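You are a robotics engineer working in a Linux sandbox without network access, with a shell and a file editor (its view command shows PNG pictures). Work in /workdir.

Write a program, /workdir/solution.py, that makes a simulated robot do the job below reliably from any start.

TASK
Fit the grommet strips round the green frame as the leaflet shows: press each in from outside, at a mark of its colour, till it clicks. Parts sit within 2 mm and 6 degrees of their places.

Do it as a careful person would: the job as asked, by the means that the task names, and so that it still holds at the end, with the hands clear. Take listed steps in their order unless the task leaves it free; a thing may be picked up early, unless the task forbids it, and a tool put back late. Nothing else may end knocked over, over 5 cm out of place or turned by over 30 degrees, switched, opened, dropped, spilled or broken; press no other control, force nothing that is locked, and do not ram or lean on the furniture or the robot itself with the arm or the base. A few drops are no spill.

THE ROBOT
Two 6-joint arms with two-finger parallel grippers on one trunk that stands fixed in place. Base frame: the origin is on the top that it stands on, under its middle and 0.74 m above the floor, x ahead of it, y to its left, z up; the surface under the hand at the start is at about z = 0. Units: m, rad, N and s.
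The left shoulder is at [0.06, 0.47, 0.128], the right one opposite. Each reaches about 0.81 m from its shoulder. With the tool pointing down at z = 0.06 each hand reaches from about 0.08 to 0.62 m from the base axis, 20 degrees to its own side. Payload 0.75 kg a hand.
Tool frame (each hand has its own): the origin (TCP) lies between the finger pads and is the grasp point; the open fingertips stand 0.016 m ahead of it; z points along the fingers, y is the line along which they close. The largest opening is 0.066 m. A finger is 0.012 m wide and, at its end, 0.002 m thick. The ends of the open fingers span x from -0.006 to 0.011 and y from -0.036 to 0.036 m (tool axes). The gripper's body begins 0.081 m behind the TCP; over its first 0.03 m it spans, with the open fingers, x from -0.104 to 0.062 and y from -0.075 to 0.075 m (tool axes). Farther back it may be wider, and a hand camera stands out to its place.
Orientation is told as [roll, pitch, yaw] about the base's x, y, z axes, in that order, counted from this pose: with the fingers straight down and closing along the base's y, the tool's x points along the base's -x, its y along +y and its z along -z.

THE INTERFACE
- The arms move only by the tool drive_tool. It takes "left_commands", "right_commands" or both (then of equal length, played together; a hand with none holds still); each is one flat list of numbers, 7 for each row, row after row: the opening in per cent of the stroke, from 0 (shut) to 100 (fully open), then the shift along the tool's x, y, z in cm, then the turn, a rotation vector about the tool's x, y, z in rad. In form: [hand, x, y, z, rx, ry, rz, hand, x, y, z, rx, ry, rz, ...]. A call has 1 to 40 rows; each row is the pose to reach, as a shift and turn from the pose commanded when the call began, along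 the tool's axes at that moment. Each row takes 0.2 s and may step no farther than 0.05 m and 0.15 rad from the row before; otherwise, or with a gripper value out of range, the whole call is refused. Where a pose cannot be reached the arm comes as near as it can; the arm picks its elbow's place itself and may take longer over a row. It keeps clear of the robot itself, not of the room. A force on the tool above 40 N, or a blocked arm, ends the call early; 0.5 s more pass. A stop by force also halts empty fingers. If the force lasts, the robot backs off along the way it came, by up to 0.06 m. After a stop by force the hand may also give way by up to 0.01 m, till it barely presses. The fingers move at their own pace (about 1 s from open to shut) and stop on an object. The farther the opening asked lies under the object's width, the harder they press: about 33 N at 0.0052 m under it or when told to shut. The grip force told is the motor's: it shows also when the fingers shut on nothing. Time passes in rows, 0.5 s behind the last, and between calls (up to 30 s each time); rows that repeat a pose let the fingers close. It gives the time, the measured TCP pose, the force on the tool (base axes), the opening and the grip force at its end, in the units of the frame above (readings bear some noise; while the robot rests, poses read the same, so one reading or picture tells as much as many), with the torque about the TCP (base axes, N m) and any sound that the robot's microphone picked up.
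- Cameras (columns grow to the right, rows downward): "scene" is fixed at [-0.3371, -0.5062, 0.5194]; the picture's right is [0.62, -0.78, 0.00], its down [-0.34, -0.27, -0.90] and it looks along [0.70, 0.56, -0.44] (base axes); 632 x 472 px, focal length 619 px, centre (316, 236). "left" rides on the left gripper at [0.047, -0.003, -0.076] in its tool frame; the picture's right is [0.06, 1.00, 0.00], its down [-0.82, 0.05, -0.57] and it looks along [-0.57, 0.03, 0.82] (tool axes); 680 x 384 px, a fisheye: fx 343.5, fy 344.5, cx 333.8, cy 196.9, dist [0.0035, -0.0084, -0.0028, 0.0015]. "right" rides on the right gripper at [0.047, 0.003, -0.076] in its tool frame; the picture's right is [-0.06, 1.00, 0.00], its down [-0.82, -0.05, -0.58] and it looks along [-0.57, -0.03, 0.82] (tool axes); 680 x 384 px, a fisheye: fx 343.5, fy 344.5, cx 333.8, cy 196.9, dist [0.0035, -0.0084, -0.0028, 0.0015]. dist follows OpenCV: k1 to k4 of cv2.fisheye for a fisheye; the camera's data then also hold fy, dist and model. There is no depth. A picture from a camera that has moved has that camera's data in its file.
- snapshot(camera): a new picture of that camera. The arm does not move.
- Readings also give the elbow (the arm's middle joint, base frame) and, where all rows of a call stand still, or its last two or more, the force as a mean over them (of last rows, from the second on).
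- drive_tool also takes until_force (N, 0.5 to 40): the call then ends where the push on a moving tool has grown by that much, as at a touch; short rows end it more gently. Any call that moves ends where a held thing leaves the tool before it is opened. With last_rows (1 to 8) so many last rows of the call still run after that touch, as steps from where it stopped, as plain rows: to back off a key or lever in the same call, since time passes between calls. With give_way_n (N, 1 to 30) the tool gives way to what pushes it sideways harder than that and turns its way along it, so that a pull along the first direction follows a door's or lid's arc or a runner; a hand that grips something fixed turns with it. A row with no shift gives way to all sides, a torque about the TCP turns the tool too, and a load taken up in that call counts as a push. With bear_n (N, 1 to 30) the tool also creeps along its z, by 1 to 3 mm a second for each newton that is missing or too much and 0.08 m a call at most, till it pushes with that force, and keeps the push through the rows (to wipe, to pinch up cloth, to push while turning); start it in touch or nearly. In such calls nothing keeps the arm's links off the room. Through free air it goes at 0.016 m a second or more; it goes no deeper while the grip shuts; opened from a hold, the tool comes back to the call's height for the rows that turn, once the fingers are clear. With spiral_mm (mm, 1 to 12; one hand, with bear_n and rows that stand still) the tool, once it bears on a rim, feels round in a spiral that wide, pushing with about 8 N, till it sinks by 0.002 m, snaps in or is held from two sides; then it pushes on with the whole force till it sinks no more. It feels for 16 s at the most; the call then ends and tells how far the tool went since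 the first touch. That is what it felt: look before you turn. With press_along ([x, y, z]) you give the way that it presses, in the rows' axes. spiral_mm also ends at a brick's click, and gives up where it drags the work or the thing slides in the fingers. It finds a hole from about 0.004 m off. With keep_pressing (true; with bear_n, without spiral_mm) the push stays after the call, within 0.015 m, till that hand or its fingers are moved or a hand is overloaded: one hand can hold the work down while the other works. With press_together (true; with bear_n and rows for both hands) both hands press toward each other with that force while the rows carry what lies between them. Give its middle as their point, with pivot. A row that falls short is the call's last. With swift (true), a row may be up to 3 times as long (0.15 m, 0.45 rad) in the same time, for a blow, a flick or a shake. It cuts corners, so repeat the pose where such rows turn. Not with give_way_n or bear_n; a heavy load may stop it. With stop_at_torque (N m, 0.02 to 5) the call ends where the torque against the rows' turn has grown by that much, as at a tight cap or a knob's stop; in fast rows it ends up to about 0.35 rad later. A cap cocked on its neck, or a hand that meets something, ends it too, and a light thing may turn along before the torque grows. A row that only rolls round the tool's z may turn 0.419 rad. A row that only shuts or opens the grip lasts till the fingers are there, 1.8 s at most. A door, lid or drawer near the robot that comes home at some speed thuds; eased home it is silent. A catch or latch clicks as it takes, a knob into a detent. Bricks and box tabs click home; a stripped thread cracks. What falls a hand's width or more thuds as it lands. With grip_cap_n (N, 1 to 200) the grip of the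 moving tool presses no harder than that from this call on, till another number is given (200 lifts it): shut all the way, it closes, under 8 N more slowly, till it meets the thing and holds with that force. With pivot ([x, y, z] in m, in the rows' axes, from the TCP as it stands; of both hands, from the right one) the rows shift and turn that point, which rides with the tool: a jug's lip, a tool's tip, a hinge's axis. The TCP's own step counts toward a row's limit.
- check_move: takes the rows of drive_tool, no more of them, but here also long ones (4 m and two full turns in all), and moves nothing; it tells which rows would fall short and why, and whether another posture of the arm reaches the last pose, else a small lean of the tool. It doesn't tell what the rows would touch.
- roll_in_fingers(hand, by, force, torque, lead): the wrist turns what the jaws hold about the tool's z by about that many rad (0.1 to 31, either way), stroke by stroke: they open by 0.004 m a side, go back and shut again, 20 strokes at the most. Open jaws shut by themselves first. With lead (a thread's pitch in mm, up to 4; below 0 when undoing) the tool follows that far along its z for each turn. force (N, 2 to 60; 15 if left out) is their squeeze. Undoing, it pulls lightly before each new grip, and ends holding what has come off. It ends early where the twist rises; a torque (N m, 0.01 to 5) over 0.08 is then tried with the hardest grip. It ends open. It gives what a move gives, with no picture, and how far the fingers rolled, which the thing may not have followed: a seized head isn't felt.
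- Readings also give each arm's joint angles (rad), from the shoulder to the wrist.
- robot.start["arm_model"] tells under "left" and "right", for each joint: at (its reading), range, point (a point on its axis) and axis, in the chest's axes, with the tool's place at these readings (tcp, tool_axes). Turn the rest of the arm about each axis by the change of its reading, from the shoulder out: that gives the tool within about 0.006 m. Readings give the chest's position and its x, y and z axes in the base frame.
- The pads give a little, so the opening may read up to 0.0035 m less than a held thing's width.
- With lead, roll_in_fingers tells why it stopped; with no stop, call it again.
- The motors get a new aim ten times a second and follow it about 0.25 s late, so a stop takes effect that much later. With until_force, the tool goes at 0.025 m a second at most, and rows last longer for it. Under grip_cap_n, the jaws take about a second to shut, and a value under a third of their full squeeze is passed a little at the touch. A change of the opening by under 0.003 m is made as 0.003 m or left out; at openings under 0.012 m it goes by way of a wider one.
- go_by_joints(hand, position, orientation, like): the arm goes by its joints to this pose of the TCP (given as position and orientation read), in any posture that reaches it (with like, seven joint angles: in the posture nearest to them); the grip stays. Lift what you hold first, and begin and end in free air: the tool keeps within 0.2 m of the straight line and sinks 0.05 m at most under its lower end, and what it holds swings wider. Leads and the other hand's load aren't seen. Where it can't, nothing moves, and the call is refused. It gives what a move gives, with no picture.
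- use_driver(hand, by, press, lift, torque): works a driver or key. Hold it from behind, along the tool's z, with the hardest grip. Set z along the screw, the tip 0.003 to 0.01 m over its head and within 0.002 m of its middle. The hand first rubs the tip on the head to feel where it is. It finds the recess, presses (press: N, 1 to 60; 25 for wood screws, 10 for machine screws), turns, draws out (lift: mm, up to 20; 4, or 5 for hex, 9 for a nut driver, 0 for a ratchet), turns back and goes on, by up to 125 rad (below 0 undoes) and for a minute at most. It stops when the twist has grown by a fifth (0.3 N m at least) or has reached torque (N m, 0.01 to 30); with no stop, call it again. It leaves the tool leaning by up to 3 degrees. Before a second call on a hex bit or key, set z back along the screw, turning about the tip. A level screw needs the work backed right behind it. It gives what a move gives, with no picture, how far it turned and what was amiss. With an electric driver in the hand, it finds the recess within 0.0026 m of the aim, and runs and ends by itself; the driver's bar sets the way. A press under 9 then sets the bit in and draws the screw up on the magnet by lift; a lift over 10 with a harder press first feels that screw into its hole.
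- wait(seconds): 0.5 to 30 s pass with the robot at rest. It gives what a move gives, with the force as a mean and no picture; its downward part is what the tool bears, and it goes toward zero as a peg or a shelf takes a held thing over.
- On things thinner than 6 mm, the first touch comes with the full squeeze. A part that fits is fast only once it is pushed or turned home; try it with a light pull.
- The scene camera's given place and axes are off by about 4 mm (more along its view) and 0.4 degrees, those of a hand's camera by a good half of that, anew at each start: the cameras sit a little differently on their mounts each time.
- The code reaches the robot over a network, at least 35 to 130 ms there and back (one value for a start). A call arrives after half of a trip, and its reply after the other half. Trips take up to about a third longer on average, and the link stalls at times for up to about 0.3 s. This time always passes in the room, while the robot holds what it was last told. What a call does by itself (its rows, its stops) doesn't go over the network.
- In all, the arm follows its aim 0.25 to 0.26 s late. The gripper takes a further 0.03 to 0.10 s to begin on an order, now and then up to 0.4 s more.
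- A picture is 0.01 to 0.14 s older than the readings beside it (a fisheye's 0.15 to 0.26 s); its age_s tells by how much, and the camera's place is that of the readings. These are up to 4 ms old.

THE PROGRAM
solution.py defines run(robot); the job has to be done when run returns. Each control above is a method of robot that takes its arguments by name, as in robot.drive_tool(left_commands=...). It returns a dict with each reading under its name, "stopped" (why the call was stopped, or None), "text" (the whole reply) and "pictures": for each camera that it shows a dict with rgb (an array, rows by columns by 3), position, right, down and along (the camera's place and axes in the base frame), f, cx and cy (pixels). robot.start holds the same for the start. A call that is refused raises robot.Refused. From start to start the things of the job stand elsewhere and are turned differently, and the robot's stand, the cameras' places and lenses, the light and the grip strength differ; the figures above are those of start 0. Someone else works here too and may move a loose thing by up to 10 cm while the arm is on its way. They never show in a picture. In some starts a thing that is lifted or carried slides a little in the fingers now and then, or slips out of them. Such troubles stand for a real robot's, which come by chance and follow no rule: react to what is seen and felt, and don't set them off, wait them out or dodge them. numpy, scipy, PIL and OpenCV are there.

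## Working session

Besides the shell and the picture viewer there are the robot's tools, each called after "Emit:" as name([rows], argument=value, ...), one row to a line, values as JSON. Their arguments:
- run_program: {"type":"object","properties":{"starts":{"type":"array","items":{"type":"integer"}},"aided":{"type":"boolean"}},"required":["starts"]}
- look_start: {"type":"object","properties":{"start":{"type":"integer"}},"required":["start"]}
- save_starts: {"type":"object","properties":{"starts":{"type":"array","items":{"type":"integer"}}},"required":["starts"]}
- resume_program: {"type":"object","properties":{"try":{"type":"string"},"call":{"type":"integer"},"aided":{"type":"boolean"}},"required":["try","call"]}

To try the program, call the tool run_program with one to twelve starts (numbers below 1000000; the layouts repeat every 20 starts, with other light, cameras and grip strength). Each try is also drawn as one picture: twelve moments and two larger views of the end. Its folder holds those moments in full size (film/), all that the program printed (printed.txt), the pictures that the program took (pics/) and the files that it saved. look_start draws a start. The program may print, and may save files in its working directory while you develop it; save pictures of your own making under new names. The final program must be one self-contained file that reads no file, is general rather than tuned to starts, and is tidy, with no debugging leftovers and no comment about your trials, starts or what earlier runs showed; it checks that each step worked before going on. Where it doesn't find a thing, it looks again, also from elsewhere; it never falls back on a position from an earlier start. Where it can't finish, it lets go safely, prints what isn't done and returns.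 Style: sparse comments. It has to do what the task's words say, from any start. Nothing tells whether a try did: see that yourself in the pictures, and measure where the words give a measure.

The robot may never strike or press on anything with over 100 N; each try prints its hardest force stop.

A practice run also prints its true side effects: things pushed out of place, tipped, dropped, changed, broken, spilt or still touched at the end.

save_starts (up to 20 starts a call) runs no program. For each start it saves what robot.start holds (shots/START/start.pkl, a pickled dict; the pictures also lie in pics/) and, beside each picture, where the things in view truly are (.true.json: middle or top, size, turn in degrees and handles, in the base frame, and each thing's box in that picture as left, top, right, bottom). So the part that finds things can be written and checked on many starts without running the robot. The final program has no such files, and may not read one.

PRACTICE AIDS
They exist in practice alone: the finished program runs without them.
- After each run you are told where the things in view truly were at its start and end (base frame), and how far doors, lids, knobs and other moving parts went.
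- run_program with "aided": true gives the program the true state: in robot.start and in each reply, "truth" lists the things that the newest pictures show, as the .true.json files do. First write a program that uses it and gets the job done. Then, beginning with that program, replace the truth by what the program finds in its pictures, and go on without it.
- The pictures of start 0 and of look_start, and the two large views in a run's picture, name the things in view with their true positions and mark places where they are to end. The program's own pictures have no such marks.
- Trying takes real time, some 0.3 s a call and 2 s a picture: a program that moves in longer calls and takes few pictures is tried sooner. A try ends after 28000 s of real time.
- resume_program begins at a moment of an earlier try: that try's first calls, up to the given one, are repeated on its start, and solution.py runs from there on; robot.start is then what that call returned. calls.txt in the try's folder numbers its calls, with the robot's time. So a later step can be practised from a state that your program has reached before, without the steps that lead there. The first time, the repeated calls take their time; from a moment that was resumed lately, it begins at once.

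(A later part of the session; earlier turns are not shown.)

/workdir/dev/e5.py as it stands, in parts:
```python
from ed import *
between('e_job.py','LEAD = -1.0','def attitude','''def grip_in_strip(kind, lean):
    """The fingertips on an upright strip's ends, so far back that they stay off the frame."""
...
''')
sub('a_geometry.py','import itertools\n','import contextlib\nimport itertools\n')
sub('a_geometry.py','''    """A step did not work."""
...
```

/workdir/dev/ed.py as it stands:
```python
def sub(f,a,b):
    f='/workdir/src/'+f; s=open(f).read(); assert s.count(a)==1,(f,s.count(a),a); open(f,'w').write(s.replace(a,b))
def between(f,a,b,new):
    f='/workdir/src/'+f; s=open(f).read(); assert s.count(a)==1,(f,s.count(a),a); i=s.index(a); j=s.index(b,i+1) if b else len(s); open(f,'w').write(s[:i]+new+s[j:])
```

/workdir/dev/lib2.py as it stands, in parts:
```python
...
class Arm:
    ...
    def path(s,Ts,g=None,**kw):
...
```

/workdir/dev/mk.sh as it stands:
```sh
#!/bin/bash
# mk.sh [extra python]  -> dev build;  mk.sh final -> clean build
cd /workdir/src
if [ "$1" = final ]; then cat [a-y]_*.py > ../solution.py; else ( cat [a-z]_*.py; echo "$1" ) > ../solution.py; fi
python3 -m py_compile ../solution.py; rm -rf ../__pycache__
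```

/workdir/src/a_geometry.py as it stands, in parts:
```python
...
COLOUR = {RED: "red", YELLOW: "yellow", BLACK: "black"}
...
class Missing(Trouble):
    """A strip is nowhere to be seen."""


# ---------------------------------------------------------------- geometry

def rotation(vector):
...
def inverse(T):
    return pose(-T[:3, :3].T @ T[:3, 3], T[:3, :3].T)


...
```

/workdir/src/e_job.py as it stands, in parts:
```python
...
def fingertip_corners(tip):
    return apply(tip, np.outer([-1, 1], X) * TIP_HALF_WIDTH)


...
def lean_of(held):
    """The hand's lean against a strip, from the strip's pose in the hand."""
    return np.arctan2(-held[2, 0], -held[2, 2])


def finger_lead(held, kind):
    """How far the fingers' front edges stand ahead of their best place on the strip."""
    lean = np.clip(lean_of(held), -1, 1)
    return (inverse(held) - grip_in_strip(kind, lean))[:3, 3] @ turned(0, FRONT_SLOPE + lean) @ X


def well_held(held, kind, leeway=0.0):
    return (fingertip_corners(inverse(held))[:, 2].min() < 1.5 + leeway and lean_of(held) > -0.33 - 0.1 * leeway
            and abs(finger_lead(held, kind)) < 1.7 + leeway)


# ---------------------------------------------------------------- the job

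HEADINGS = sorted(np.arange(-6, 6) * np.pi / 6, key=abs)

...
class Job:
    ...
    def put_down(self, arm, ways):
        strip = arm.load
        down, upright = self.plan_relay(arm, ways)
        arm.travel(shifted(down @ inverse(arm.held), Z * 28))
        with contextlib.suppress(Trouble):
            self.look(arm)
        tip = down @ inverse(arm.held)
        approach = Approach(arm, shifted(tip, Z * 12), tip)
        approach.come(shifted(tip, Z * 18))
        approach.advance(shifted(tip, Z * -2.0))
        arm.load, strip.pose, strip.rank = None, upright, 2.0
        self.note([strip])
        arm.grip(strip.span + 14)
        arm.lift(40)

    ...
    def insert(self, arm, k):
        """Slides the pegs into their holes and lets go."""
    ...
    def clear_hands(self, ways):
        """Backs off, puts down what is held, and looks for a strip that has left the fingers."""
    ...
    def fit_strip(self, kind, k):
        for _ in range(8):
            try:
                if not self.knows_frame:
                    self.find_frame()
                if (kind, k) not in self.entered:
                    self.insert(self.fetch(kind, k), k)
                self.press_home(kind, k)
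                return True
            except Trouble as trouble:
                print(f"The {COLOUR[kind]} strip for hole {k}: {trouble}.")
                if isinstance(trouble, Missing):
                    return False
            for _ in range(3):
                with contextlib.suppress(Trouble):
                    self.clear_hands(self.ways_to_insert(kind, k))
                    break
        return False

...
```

View /workdir/start0/pics/000_scene.png

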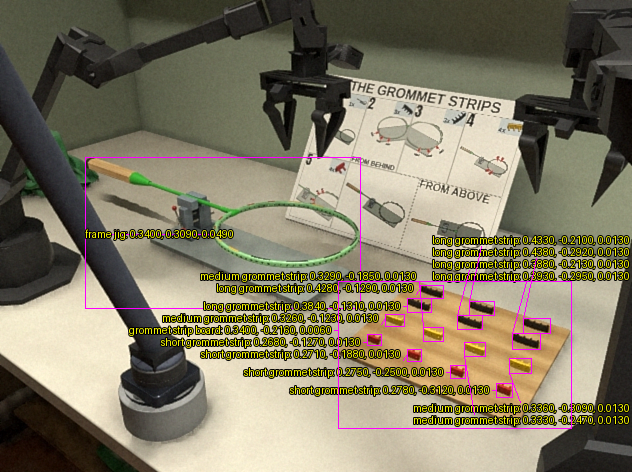

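```bash
cd /workdir && cat src/b_vision.py src/c_chain.py
```

```text
# ---------------------------------------------------------------- pictures

def greenness(rgb):
    return (rgb[..., 1] - np.maximum(rgb[..., 0], rgb[..., 2])) / (rgb.mean(-1) + 20)


def redness(rgb):
    return (rgb[..., 0] - 1.25 * rgb[..., 1]) / (rgb.mean(-1) + 15)


def yellowness(rgb):
    return 1.6 * (0.62 * np.minimum(rgb[..., 0], rgb[..., 1]) - rgb[..., 2]) / (rgb.mean(-1) + 15)


def darkness(rgb):
    return -0.8 * np.log(np.maximum(rgb[..., :2].max(-1), 0) + 15)


def blackness(rgb):
    return darkness(rgb) - 0.8 * np.ptp(rgb, axis=-1) / (np.maximum(rgb.mean(-1), 0) + 15)


TINT = {RED: redness, YELLOW: yellowness, BLACK: blackness}
SURE, DOUBTFUL = 0.6, 0.42  # likenesses of a strip


class Picture:
    def __init__(self, data):
        self.rgb = np.asarray(data["rgb"], np.float32)
        self.size = np.array(self.rgb.shape[1::-1])
        self.focal = np.array([data["f"], data["fy"]])
        self.centre = np.array([data["cx"], data["cy"]])
        self.lens = np.r_[np.asarray(data["dist"])[::-1], 1.0]
        self.read_pose = pose(np.asarray(data["position"]) * 1000,
                              orthonormal([data["right"], data["down"], data["along"]]))
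        self.fingers = np.zeros(self.rgb.shape[:2], np.uint8)

    def mask_fingers(self, T, opening):
        front, back = finger_outline(opening, np.linspace(90, 0, 10), np.linspace(0, 40, 5))
        for side, border in ((1, self.size[0]), (-1, 0)):
            uv = self.project(T, np.vstack([front, back]) * [1, side, 1])
            outline = np.vstack([uv, [border, uv[-1, 1]], [border, self.size[1]]])
            cv2.fillPoly(self.fingers, [np.round(outline).astype(np.int32)], 1)
        self.fingers = cv2.dilate(self.fingers, np.ones((5, 5)))

    def project(self, T, points):
        P = apply(T, points)
        radius = np.hypot(P[..., 0], P[..., 1]) + 1e-9
        angle = np.minimum(np.arctan2(radius, P[..., 2]), 1.4)
        scale = angle * np.polyval(self.lens, angle ** 2) / radius
        return P[..., :2] * scale[..., None] * self.focal + self.centre

    def ray(self, uv):
        flat = (uv - self.centre) / self.focal
        angle = seen = np.linalg.norm(flat, axis=-1, keepdims=True) + 1e-9
        for _ in range(5):
            angle = seen / np.polyval(self.lens, angle ** 2)
        return np.concatenate([flat * np.sin(angle) / seen, np.cos(angle)], -1)

    def shows(self, uv, margin=6):
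        return ((uv > margin) & (uv < self.size - 1 - margin)).all(-1)

    def lookup(self, image, uv):
        u, v = np.moveaxis(np.clip(np.round(uv), 0, self.size - 1).astype(int), -1, 0)
        return image[v, u]

    def normals(self, T, points, tangents):
        uv = self.project(T, points)
        along = unit(self.project(T, points + 0.1 * tangents) - uv)
        return uv, np.c_[-along[:, 1], along[:, 0]]

    def edges(self, uv, normal, reach, tint, step):
        """Where the tint falls off along each normal, to a fraction of a pixel (nan: nowhere)."""
        if not len(uv):
            return np.zeros(0)
        offsets = np.arange(-reach - 3, reach + 3.01, 0.5)
        line = uv[:, None] + offsets[:, None] * normal[:, None]
        aside = 0.6 * normal[:, None, ::-1] * [-1, 1]
        profile = sum(cv2.remap(self.rgb, (line + k * aside).astype(np.float32), None, cv2.INTER_CUBIC,
                                borderMode=cv2.BORDER_REPLICATE) for k in (-1, 0, 1)) / 3
        level = tint(profile)
        fall = (level[:, :-6] - level[:, 6:])[:, 3:-3]
        at = fall.argmax(1) + 6
        window = profile[np.arange(len(uv))[:, None], at[:, None] + np.arange(-5, 6)]
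        inner, outer = window[:, :2].mean(1), window[:, -2:].mean(1)
        # Only the part of the change that shading cannot make counts, unless one side is black.
        axis = outer - inner * ((outer * inner).sum(1) / ((inner ** 2).sum(1) + 1))[:, None]
        black = (outer.max(1) < 0.45 * inner.max(1)) | (tint in (darkness, blackness))
        axis[black] = (outer - inner)[black]
        mix = ((window - inner[:, None]) * axis[:, None]).sum(-1)
        mix = np.clip(mix / (((outer - inner) * axis).sum(1)[:, None] + 1e-6), -0.2, 1.2)
        found = offsets[at] + 2 - (mix[:, 1:-2] + mix[:, 2:-1]).sum(1) / 4
        return np.where((fall.max(1) > step) & (np.linalg.norm(axis, axis=1) > 10), found, np.nan)

    def spots(self, T, points, tangents, reach, hidden, weight):
        """Two rows of a fit for each small dark spot on a long surface: along it and across it."""
        uv, across = self.normals(T, points, tangents)
        along = across[:, ::-1] * [1, -1]
        found = np.full((len(uv), 2), np.nan)
        for i, point in enumerate(points):
            size = 2.6 * self.focal[0] / np.linalg.norm(apply(T, point))
            b, a = np.meshgrid(*(np.arange(-int(2 * r), int(2 * r) + 1) / 2
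                                 for r in (reach + 4, reach + 2.5 * size)), indexing="ij")
            pixels = (uv[i] + a[..., None] * along[i] + b[..., None] * across[i]).astype(np.float32)
            patch = cv2.remap(self.rgb, pixels, None, cv2.INTER_CUBIC, borderMode=cv2.BORDER_REPLICATE)
            patch = cv2.GaussianBlur(patch.max(-1), (0, 0), 1.2) + 10
            depth = 1 - patch / cv2.morphologyEx(patch, cv2.MORPH_CLOSE, np.ones((1, int(4 * size) | 1)))
            depth *= self.lookup(hidden, pixels) == 0
            peak = np.argmax(depth * (np.maximum(np.abs(a), np.abs(b)) <= reach))
            labels = ndimage.label(depth > 0.5 * depth.flat[peak])[0]
            mass = (depth - 0.5 * depth.flat[peak]) * (labels == labels.flat[peak])
            if depth.flat[peak] > 0.25 and np.ptp(b[mass > 0]) < 1.3 * size:
                found[i] = np.array([(mass * a).sum(), (mass * b).sum()]) / mass.sum()
        return (np.tile(points, (2, 1)), np.tile(uv, (2, 1)), np.vstack([along, across]),
                found.T.ravel(), np.repeat([2 * weight, weight], len(uv)))

    def draw_strip(self, canvas, T, kind, corner=0, zoom=1, plate=1):
        plates, pegs = SHAPE[kind].pieces(inverse(T)[:3, 3])
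        for group, value in ((plates, plate), (pegs, 1)):
            for piece in (self.project(T, group) - corner + 0.5) * zoom - 0.5:
                cv2.fillConvexPoly(canvas, cv2.convexHull((piece * 16).astype(np.int32)), value, 8, 4)
        return canvas


class Fit:
    """A model's pose in a picture, drawn to the edges found and held by a prior covariance.

    `measure(T, reach)` gives model points, their pixels, normals, edge offsets and weights.
    """

    def __init__(self, picture, guess, prior, measure, reaches, start=np.zeros(6)):
        self.change, stiffness = start.copy(), np.linalg.inv(prior)
        for reach in reaches:
            points, uv, normal, offset, weight = measure(guess @ from_vector(self.change), reach)
            expected, seen = weight.sum(), np.isfinite(offset)
            points, normal, weight = points[seen], normal[seen], weight[seen]
            target = (uv[seen] * normal).sum(1) + offset[seen]

            def miss(change):
                return (picture.project(guess @ from_vector(change), points) * normal).sum(1) - target

            error = miss(self.change)
            slope = np.array([(miss(self.change + d) - error) / d.sum()
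                              for d in np.diag([0.02] * 3 + [2e-4] * 3)]).T
            step = np.zeros(6)
            for scale in np.geomspace(reach, reach / 5, 8):
                trust = weight / (1 + ((error + slope @ step) / scale) ** 2)
                self.information = slope.T @ (slope * trust[:, None])
                step = -np.linalg.solve(self.information + stiffness,
                                        slope.T @ (trust * error) + stiffness @ self.change)
            self.change = self.change + step
        self.pose = guess @ from_vector(self.change)
        self.support = weight[np.abs(error + slope @ step) < 0.9].sum()
        self.share = self.support / max(expected, 1)
        self.surprise = self.change @ stiffness @ self.change


def spread(*sigmas):
    return np.diag(np.square(sigmas))


def finger_outline(opening, front, back):
    """Points at these heights on a finger's two edges, about the point midway between the fingertips."""
    return (np.c_[-TIP_HALF_WIDTH - np.tan(FRONT_SLOPE) * front, opening / 2 + 0.1 * front, -front],
            np.c_[TIP_HALF_WIDTH + 0.21 * back, opening / 2 + 2 + 0.4 * back, -back])


def finger_edges(picture, T, reach):
    height = np.linspace(2, 22, 12)
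    end = np.outer(np.linspace(-3.6, 3.6, 8), X) + Y * STROKE / 2
    points = np.vstack([end, *finger_outline(STROKE, height, height)])
    tangents = np.repeat([[-1, 0, 0], [-np.tan(FRONT_SLOPE), 0.1, -1], [-0.21, -0.4, 1]], [8, 12, 12], 0)
    points, tangents = np.vstack([points, points * [1, -1, 1]]), np.vstack([tangents, tangents * [-1, 1, -1]])
    uv, normal = picture.normals(T, points, tangents)
    return points, uv, normal, picture.edges(uv, normal, reach, darkness, 0.35), np.full(len(uv), 2.0)


# ---------------------------------------------------------------- seeing the frame

def search_frame(picture, camera):
    """The frame's rough pose from its outline in a view from above, or None."""
    cell = 3.0
    grid = np.mgrid[-40:720:cell, -420:620:cell].transpose(1, 2, 0)
    uv = picture.project(inverse(camera), np.dstack([grid, np.full(grid.shape[:2], FRAME_HEIGHT)]))
    green = (picture.lookup(greenness(picture.rgb), uv) > 0.11) & picture.shows(uv, 1)
    green = green.astype(np.float32)
    line = np.vstack([RING.line[::10], np.outer(np.arange(122, 210, 3.0), Y)])
    best = (0.0, None)
    for yaw in np.arange(-np.pi, np.pi, 0.087):
        template = np.zeros((151, 151), np.float32)
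        template[tuple(np.round((line @ turned(yaw).T)[:, :2] / cell + 75).astype(int).T)] = 1
        template = cv2.GaussianBlur(template, (0, 0), 1.8) - cv2.GaussianBlur(template, (0, 0), 6)
        _, score, _, (j, i) = cv2.minMaxLoc(cv2.filter2D(green, -1, template, borderType=cv2.BORDER_CONSTANT))
        best = max(best, (score, pose([*grid[i, j], FRAME_HEIGHT], turned(yaw))), key=lambda b: b[0])
    return best[1] if best[0] > 25 else None


def pull_to_green(picture, guess, prior):
    """A change of the frame's pose that lays its centre line on the green pixels."""
    green = ndimage.binary_closing(greenness(picture.rgb) > 0.11, iterations=2)
    gap = ndimage.distance_transform_edt(~green) - ndimage.distance_transform_edt(green)
    gap = cv2.GaussianBlur(gap.astype(np.float32), (0, 0), 1.5)
    line = np.vstack([RING.line[::8], np.outer(np.arange(130, 195, 3.0), Y)])
    change, stiffness = np.zeros(6), np.linalg.inv(prior)
    for scale in np.geomspace(20, 2, 18):
        T = guess @ from_vector(change)
        uv = picture.project(T, line)
        points = line[picture.shows(uv) & (picture.lookup(picture.fingers, uv) == 0)]
        depth = 2.5 * picture.focal[0] / np.linalg.norm(apply(T, points), axis=1)

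        def miss(x):
            u, v = picture.project(guess @ from_vector(x), points).T
            return np.maximum(ndimage.map_coordinates(gap, [v, u], order=1, mode="nearest") + depth, 0)

        error = miss(change)
        slope = np.array([(miss(change + d) - miss(change - d)) / (2 * d.sum())
                          for d in np.diag([0.2] * 3 + [0.002] * 3)]).T
        trust = 0.1 / (1 + (error / scale) ** 2)
        change = change - np.linalg.solve(slope.T @ (slope * trust[:, None]) + stiffness,
                                          slope.T @ (trust * error) + stiffness @ change)
    return change


def frame_edges(picture, hidden, T, reach):
    """The head's outline, the ends of its marks and the eyelets under the marks."""
    eye = inverse(T)[:3, 3]
    arc = np.arange(-RING.half_round + 1, RING.half_round, 1.0)
    close = np.linalg.norm(RING.at(arc)[0] - eye, axis=1) < 150
    arc = arc[(np.abs(arc) > 14) & (close | (np.arange(len(arc)) % 2 == 0))]
    centre, tangent, out = RING.at(arc)
    marked = (np.abs(arc[:, None] - RING.mark_arcs) < RING.mark_halves + 2).any(1)
    holed = np.abs(np.abs(arc) % PITCH - PITCH / 2) < 3
    distance = np.linalg.norm(centre - eye, axis=1)
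    gap = 2.5 + 1.3 * picture.focal[0] / distance
    found = []
    for side in (1, -1):
        points = RING.outline(arc, side, eye)
        uv, normal = picture.normals(T, points, tangent)

        def beyond(others):
            return ((uv - picture.project(T, others)) * normal).sum(1)

        normal *= np.sign(beyond(centre))[:, None]
        usable = ~(marked & (beyond(centre + Z * RING.mark_height) < gap + 0.5))
        usable &= ~(holed & (np.minimum(beyond(centre + 4 * out), beyond(centre - 5 * out)) < gap))
        # A wall that is seen at a grazing angle mirrors the table.
        grazing = np.abs(side * (unit(eye - centre) * out).sum(1) - 0.19) < 0.17
        usable &= (picture.lookup(hidden, uv + 2 * normal) == 0) & ~(grazing & (distance < 150))
        found.append((points, uv, normal, usable, reach, 1.0))
    for end, across in itertools.product((1, -1), (0.0, 0.8)):
        centre, tangent, out = RING.at(RING.mark_arcs + end * RING.mark_halves)
        points = centre + Z * RING.mark_height + across * out
        uv = picture.project(T, points)
        normal = unit(picture.project(T, points - end * 0.3 * tangent) - uv)
        view = unit(eye - points)
        usable = (view[:, 2] > 0.45) & (np.linalg.norm(points - eye, axis=1) < 260)
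        found.append((points, uv, normal, usable, 2 * reach, 3.0))
    parts = []
    for points, uv, normal, usable, span, weight in found:
        usable &= picture.shows(uv) & (picture.lookup(hidden, uv) == 0)
        points, uv, normal = points[usable], uv[usable], normal[usable]
        offset = picture.edges(uv, normal, span, greenness, 0.07)
        parts.append((points, uv, normal, offset, np.full(len(uv), weight)))
    centre, tangent, out = RING.at(RING.eyelet_arcs)
    points = centre + RING.eyelet_depth * out
    uv = picture.project(T, points)
    usable = ((np.linalg.norm(points - eye, axis=1) < 165) & ((unit(eye - points) * out).sum(1) > 0.25)
              & picture.shows(uv, 20) & (picture.lookup(cv2.dilate(hidden, np.ones((9, 9))), uv) == 0))
    parts.append(picture.spots(T, points[usable], tangent[usable], 2 * reach, hidden, 3.0))
    return [np.concatenate(column) for column in zip(*parts)]


def frame_fit(picture, hidden, guess, prior, thorough):
    """The frame's pose in the picture, or None; if thorough, it is also sought a little aside."""
    def fit(start, reaches=(5, 3, 2)):
        return Fit(picture, guess, prior, lambda T, reach: frame_edges(picture, hidden, T, reach), reaches, start)

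    def merit(fit):
        return fit.support * fit.share ** 2 * (fit.surprise < 40)

    best = fit(np.zeros(6))
    if best.share < 0.85 and np.trace(prior[:3, :3]) > 9:
        best = max(best, fit(pull_to_green(picture, guess, prior), (7, 5, 3, 2, 2)), key=merit)
    if best.share < 0.85 and thorough:
        starts = [np.r_[x, y, 0, 0, 0, 0] for x, y in itertools.product((-6, -3, 0, 3, 6), repeat=2)]
        best = max([best] + [fit(start, (5, 3, 2, 2)) for start in starts], key=merit)
    sound = best.share > min(0.7, 0.5 + best.surprise / 30) and best.support > 9 and best.surprise < 40
    return best if sound else None


# ---------------------------------------------------------------- seeing strips

class StripView:
    """A strip of one kind in a picture: held, or resting and with `up` known in the camera's axes."""

    def __init__(self, picture, kind, up=None):
        self.picture, self.kind, self.shape = picture, kind, SHAPE[kind]
        self.up, self.held = up, up is None

    def plate(self, T):
        """How much the plate counts; a black one shines where it stands upright under the camera."""
        if self.kind != BLACK or self.held:
            return 1.0
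        return 0.5 if -unit(T[:3, 3]) @ self.up > 0.9 and T[:3, 2] @ self.up > 0.98 else 1.0

    def silhouette(self, T, margin, zoom):
        uv = self.picture.project(T, self.shape.corners)
        corner = np.floor(uv.min(0)) - margin
        canvas = np.zeros((uv.max(0) + margin - corner).astype(int)[::-1] * zoom, np.float32)
        return self.picture.draw_strip(canvas, T, self.kind, corner, zoom, self.plate(T)), corner

    def edges(self, T, reach):
        picture, eye = self.picture, inverse(T)[:3, 3]
        points, tangents = self.shape.edges(eye, not self.held)
        uv, normal = picture.normals(T, points, tangents)
        mask, corner = self.silhouette(T, 8, 4)

        def covered(pixels):
            u, v = np.clip((pixels - corner + 0.5) * 4, 0, np.array(mask.shape[::-1]) - 1).astype(int).T
            return mask[v, u] > 0

        normal[covered(uv + 0.8 * normal)] *= -1
        aside = normal[:, ::-1] * [-1, 1]
        usable = (picture.shows(uv) & covered(uv - 2.5 * normal) & ~covered(uv + 0.8 * normal)
                  & ~covered(uv + 3 * normal + aside) & ~covered(uv + 3 * normal - aside))
        points, uv, normal = points[usable], uv[usable], normal[usable]
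        weight = np.where(self.shape.on_peg(points), 3.0, 3 * self.plate(T) ** 2)
        rows = points, uv, normal, picture.edges(uv, normal, reach, TINT[self.kind], 0.16), weight
        dots = self.shape.roots - X * THICKNESS
        if not self.held or unit(eye - dots[0])[0] > -0.4:
            return rows
        spots = picture.spots(T, dots, np.tile(Y, (self.kind, 1)), reach, np.zeros_like(picture.fingers),
                              3.0 if self.kind == BLACK else 12.0)
        return [np.concatenate(column) for column in zip(rows, spots)]

    def fit(self, guess, prior):
        return Fit(self.picture, guess, prior, self.edges, (4, 3, 2, 2))

    def match(self, level, blur, T, search):
        """Slides the silhouette over the tint image; gives the likeness and the shifted pose."""
        mask, corner = self.silhouette(T, 6, 3)
        template = cv2.resize(mask, None, fx=1 / 3, fy=1 / 3, interpolation=cv2.INTER_AREA)
        template -= cv2.GaussianBlur(template, (0, 0), blur, borderType=cv2.BORDER_CONSTANT)
        if self.held:
            trim = 7 + int(0.08 * template.shape[1])
            template, corner = template[:, trim:-trim], corner + [trim, 0]
        size = np.array(template.shape[::-1]) + 2 * search
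        region = cv2.getRectSubPix(level, tuple(map(int, size)), tuple(corner - search + (size - 1) / 2))
        _, score, _, at = cv2.minMaxLoc(cv2.matchTemplate(region, template, cv2.TM_CCOEFF_NORMED))
        uv = self.picture.project(T, np.zeros(3)) + at - search
        return score, pose(self.picture.ray(uv) * np.linalg.norm(T[:3, 3]), T[:3, :3])

    def search(self, seeds, reach, prior):
        """Fits the most promising of the seed poses; gives each fit with its likeness."""
        level, seen = TINT[self.kind](self.picture.rgb), np.float32(self.picture.fingers == 0)
        blur = (3.5 if self.kind == BLACK else 9.0) * self.picture.focal[0] / np.linalg.norm(seeds[0][:3, 3])
        shading = cv2.GaussianBlur(level * seen, (0, 0), blur) / (cv2.GaussianBlur(seen, (0, 0), blur) + 1e-6)
        level = (level - shading) * seen
        matches = sorted((self.match(level, blur, T, reach) for T in seeds), key=lambda match: -match[0])
        fits = [self.fit(T, prior(T)) for _, T in matches[:5]]
        return [(self.match(level, blur, fit.pose, 1)[0], fit) for fit in fits]


def strip_blobs(picture, camera, kind):
    """Places near the table where the picture shows a patch of this strip's colour and size."""
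    level = cv2.GaussianBlur({**TINT, BLACK: darkness}[kind](picture.rgb), (0, 0), 0.8)
    width = int(20 * picture.focal[0] / camera[2, 3]) | 1
    raised = cv2.morphologyEx(level, cv2.MORPH_TOPHAT, np.ones((width, width)))
    if kind == RED:
        mask = level > 0.42
    elif kind == YELLOW:
        mask = (raised > 0.24) & (level > 0.1) & (picture.fingers == 0)
    else:
        mask = (raised > 0.45) & (np.abs(redness(picture.rgb)) < 0.45) & (picture.fingers == 0)
    _, _, stats, centres = cv2.connectedComponentsWithStats(mask.astype(np.uint8))
    places = []
    for (_, _, w, h, area), uv in zip(stats[1:], centres[1:]):
        ray = camera[:3, :3] @ picture.ray(uv)
        if ray[2] > -0.55 or not picture.shows(uv, 10):
            continue
        distance = (10 - camera[2, 3]) / ray[2]
        pixel = distance / picture.focal[0]
        if 28 * kind < area * pixel ** 2 < 170 * kind and max(w, h) * pixel < 2 * HALF_LENGTH[kind] + 16:
            places.append(camera[:3, 3] + distance * ray)
    return places


def resting_strip(picture, camera, kind, place, headings, search):
    """Pose and likeness of a strip that lies near this place in one of the ways that it can lie."""
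    def prior(T):
        up = np.outer((camera @ T)[2, :3], (camera @ T)[2, :3])
        return linalg.block_diag(16 * np.eye(3) - 7 * up, 0.015 ** 2 * np.eye(3) + 0.01 * up)

    seeds = [inverse(camera) @ pose(place, turned(heading, pitch))
             for pitch in (UPRIGHT, ON_PEGS, ON_BACK) for heading in headings]
    score, fit = max(StripView(picture, kind, camera[2, :3]).search(seeds, search, prior),
                     key=lambda r: r[0] + 0.35 * r[1].share - 0.06 * abs((camera @ r[1].pose)[2, 0]))
    strip = camera @ fit.pose
    return strip, min(score, 0.25 + fit.share) * (-8 < strip[2, 3] < 28)


# ---------------------------------------------------------------- kinematics

class Chain:
    """Waist, shoulder, elbow and a wrist whose three axes meet."""

    joints = [0, 1, 3, 4, 5, 6]

    def __init__(self, start, side):
        model = start["arm_model"][side]
        chest = pose(np.array(start["chest position"]) * 1000, orthonormal(start["chest axes"]))
        self.home = np.array(model["at"])[self.joints]
        self.limits = np.array(model["range"])[self.joints]
        self.points = apply(chest, np.array(model["point"])[self.joints] * 1000)
        self.axes = unit(np.array(model["axis"])[self.joints]) @ chest[:3, :3].T
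        self.tool = chest @ pose(np.array(model["tcp"]) * 1000, orthonormal(model["tool_axes"]))
        self.shoulder, self.elbow, self.wrist = self.points[[1, 2, 4]]
        self.wrist_in_tool = apply(inverse(self.tool), self.wrist)
        self.straight = self.home[2] - angle_about(self.axes[2], self.elbow - self.shoulder, self.wrist - self.elbow)

    def links(self, q):
        T, links = np.eye(4), []
        for axis, point, angle in zip(self.axes, self.points, q - self.home):
            R = rotation(axis * angle)
            T = T @ pose(point - R @ point, R)
            links.append(T)
        return links

    def forward(self, q):
        return self.links(q)[-1] @ self.tool

    def inverse(self, T):
        return self.closed_form(T @ inverse(self.forward(self.closed_form(T))) @ T)

    def closed_form(self, T):
        a, change = self.axes, np.zeros(6)
        wrist = apply(T, self.wrist_in_tool) - self.shoulder
        upper, fore = self.elbow - self.shoulder, self.wrist - self.elbow
        change[0] = angle_about(a[0], upper + fore, wrist)
        cos = (wrist @ wrist - upper @ upper - fore @ fore) / (2 * np.linalg.norm(upper) * np.linalg.norm(fore))
        change[2] = np.arccos(np.clip(cos, -1, 1)) - angle_about(a[2], upper, fore)
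        waist, elbow = rotation(a[0] * change[0]), rotation(a[2] * change[2])
        change[1] = angle_about(a[1], upper + elbow @ fore, waist.T @ wrist)
        R = (waist @ rotation(a[1] * change[1]) @ elbow).T @ T[:3, :3] @ self.tool[:3, :3].T
        change[4] = np.arccos(np.clip(a[3] @ R @ a[5], -1, 1)) - angle_about(a[4], a[3], a[5])
        pitch = rotation(a[4] * change[4])
        change[3] = angle_about(a[3], pitch @ a[5], R @ a[5])
        change[5] = angle_about(a[5], a[4], (rotation(a[3] * change[3]) @ pitch).T @ R @ a[4])
        return wrap(self.home + change)

    def levers(self, q, point):
        """How far the point moves for a turn of each joint."""
        links = self.links(q)
        return np.array([np.cross(T[:3, :3] @ axis, point - apply(T, centre))
                         for T, axis, centre in zip(links, self.axes, self.points)])

    def moments(self, q):
        """The weight's moment about shoulder and elbow, roughly, in N m."""
        links = self.links(q)
        centres = [apply(links[1], (self.shoulder + self.elbow) / 2), apply(links[2], (self.elbow + self.wrist) / 2),
                   apply(links[5] @ self.tool, -130 * Z)]
        out = np.cross(links[0][:3, :3] @ self.axes[1], Z)
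        upper, fore, hand = np.array(centres) @ out
        shoulder, elbow = self.shoulder @ out, apply(links[1], self.elbow) @ out
        return 0.0098 * np.abs([0.8 * upper + 0.7 * fore + hand - 2.5 * shoulder, 0.7 * fore + hand - 1.7 * elbow])
```

```bash
cd /workdir && ls runs/043_start77 runs/043_start77/film | head -30; ls runs | grep -v _start | head; cat runs/043_start77/printed.txt; cat dev/ed.py
```

```text
runs/043_start77:
calls.txt
film
film.png
log.pkl
pics
printed.txt
solution.py
trace.txt

runs/043_start77/film:
00_0s.png
01_57s.png
02_98s.png
03_161s.png
04_265s.png
05_410s.png
06_563s.png
07_773s.png
08_959s.png
09_1181s.png
10_1390s.png
11_1664s.png
The black strip for hole 29: the strip has fallen out of its holes.
calls 763 sim 1663.7 real 713 cpu 41 done 14 troubles 1
def sub(f,a,b):
    f='/workdir/src/'+f; s=open(f).read(); assert s.count(a)==1,(f,s.count(a),a); open(f,'w').write(s.replace(a,b))
def between(f,a,b,new):
    f='/workdir/src/'+f; s=open(f).read(); assert s.count(a)==1,(f,s.count(a),a); i=s.index(a); j=s.index(b,i+1) if b else len(s); open(f,'w').write(s[:i]+new+s[j:])
```

```bash
cd /workdir && grep -h "PUSH gap" runs/03[89]_*/trace.txt runs/04*_*/trace.txt | awk '$5<4.5 && $5!="inf" && $7>0.75{print $7,$5,$9}' | sort -n | tr '\n' '|'; echo; grep -h "PUSH gap" runs/04[13]_*/trace.txt | awk '$5<4.5 && $5!="inf"{print $5,$7,$9}' | sort -n | tail -15 | tr '\n' '|'
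```

```text
0.77 2.64 -0.12|0.79 1.80 -0.15|0.80 2.14 -0.15|0.80 3.49 0.24|0.83 1.74 -0.15|0.84 2.61 -0.11|0.84 2.91 -0.06|0.85 1.80 -0.14|0.85 1.96 -0.14|0.87 1.68 -0.14|0.87 2.12 -0.15|0.87 3.39 -0.10|0.89 2.45 -0.16|0.90 1.84 -0.15|0.91 3.34 -0.15|0.92 2.07 -0.15|0.93 1.71 -0.14|0.94 1.82 0.06|0.94 2.26 -0.13|0.94 2.73 -0.15|0.97 3.48 -0.12|0.98 1.44 -0.14|0.98 1.83 -0.15|0.98 2.79 -0.15|0.98 2.85 0.06|1.00 2.54 0.28|1.01 2.51 -0.11|1.02 2.08 -0.14|1.03 2.27 -0.16|1.05 2.29 -0.13|1.06 2.76 -0.11|1.10 2.10 -0.15|1.11 1.30 -0.15|1.13 1.87 -0.15|1.14 1.59 -0.15|1.14 2.20 -0.14|1.14 3.59 -0.13|1.17 3.38 -0.15|1.18 2.20 -0.13|1.18 2.76 -0.12|1.25 1.94 -0.12|1.27 2.21 -0.13|1.29 1.29 -0.14|1.29 3.35 0.31|1.32 2.27 -0.16|1.33 3.03 -0.13|1.36 3.13 -0.10|1.37 2.10 -0.14|1.40 2.11 -0.14|1.40 3.93 0.11|1.46 2.39 -0.14|1.55 2.62 -0.10|1.57 3.59 -0.09|1.64 1.73 -0.11|1.67 4.19 0.11|1.69 1.53 -0.14|1.74 2.89 -0.15|1.80 2.89 -0.14|1.83 2.78 -0.10|1.89 2.74 -0.11|
2.54 1.00 0.28|2.59 0.68 -0.13|2.61 -0.47 -0.16|2.63 0.35 -0.14|2.73 0.94 -0.15|2.74 0.57 -0.15|2.78 -0.71 -0.15|2.78 1.83 -0.10|2.85 0.98 0.06|2.89 1.80 -0.14|3.00 -1.63 -0.14|3.01 -1.58 -0.12|3.06 -0.74 -0.14|3.15 0.16 0.31|3.35 1.29 0.31|
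```

```bash
cd /workdir && python3 - <<'E'
import sys; sys.path.insert(0,'dev')
from ed import *
between('e_job.py','def well_held(held, kind, leeway=0.0):','\n\n# ---------------------------------------------------------------- the job','''def well_held(held, kind, leeway=0.0):
    """Whether the grip is deep enough, and the fingers will not meet the frame before the pegs are in."""
    lean, lead = lean_of(held), finger_lead(held, kind) / (1 + 0.6 * leeway)
    return (fingertip_corners(inverse(held))[:, 2].min() < 1.5 + leeway and lean > -0.33 - 0.1 * leeway
            and -1.7 < lead < np.interp(lean, (-0.1, 0.1), (1.7, 0.9)))
''')
sub('a_geometry.py','''    """A strip is nowhere to be seen."""
''','''    """A strip is nowhere to be seen."""


SETBACKS = (Trouble, cv2.error, ValueError, ArithmeticError)  # the last three from a fit that goes astray
''')
sub('e_job.py','''            except Trouble as trouble:
                print(f"The {COLOUR''','''            except SETBACKS as trouble:
                print(f"The {COLOUR''')
sub('e_job.py','''                with contextlib.suppress(Trouble):
                    self.clear_hands(self.ways''','''                with contextlib.suppress(*SETBACKS):
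                    self.clear_hands(self.ways''')
sub('e_job.py','''        with contextlib.suppress(Trouble):
            self.clear_hands([])''','''        with contextlib.suppress(*SETBACKS):
            self.clear_hands([])''')
sub('e_job.py','''        except Trouble as trouble:
            print(f"Getting ready''','''        except SETBACKS as trouble:
            print(f"Getting ready''')
E
grep -n "SETBACKS" src/*.py; sed -n '/^def well_held/,/^HEADINGS/p' src/e_job.py; dev/mk.sh ""
```

```text
src/a_geometry.py:37:SETBACKS = (Trouble, cv2.error, ValueError, ArithmeticError)  # the last three from a fit that goes astray
src/e_job.py:624:            except SETBACKS as trouble:
src/e_job.py:629:                with contextlib.suppress(*SETBACKS):
src/e_job.py:644:        with contextlib.suppress(*SETBACKS):
src/e_job.py:656:        except SETBACKS as trouble:
def well_held(held, kind, leeway=0.0):
    """Whether the grip is deep enough, and the fingers will not meet the frame before the pegs are in."""
    lean, lead = lean_of(held), finger_lead(held, kind) / (1 + 0.6 * leeway)
    return (fingertip_corners(inverse(held))[:, 2].min() < 1.5 + leeway and lean > -0.33 - 0.1 * leeway
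            and -1.7 < lead < np.interp(lean, (-0.1, 0.1), (1.7, 0.9)))


# ---------------------------------------------------------------- the job

HEADINGS = sorted(np.arange(-6, 6) * np.pi / 6, key=abs)
```

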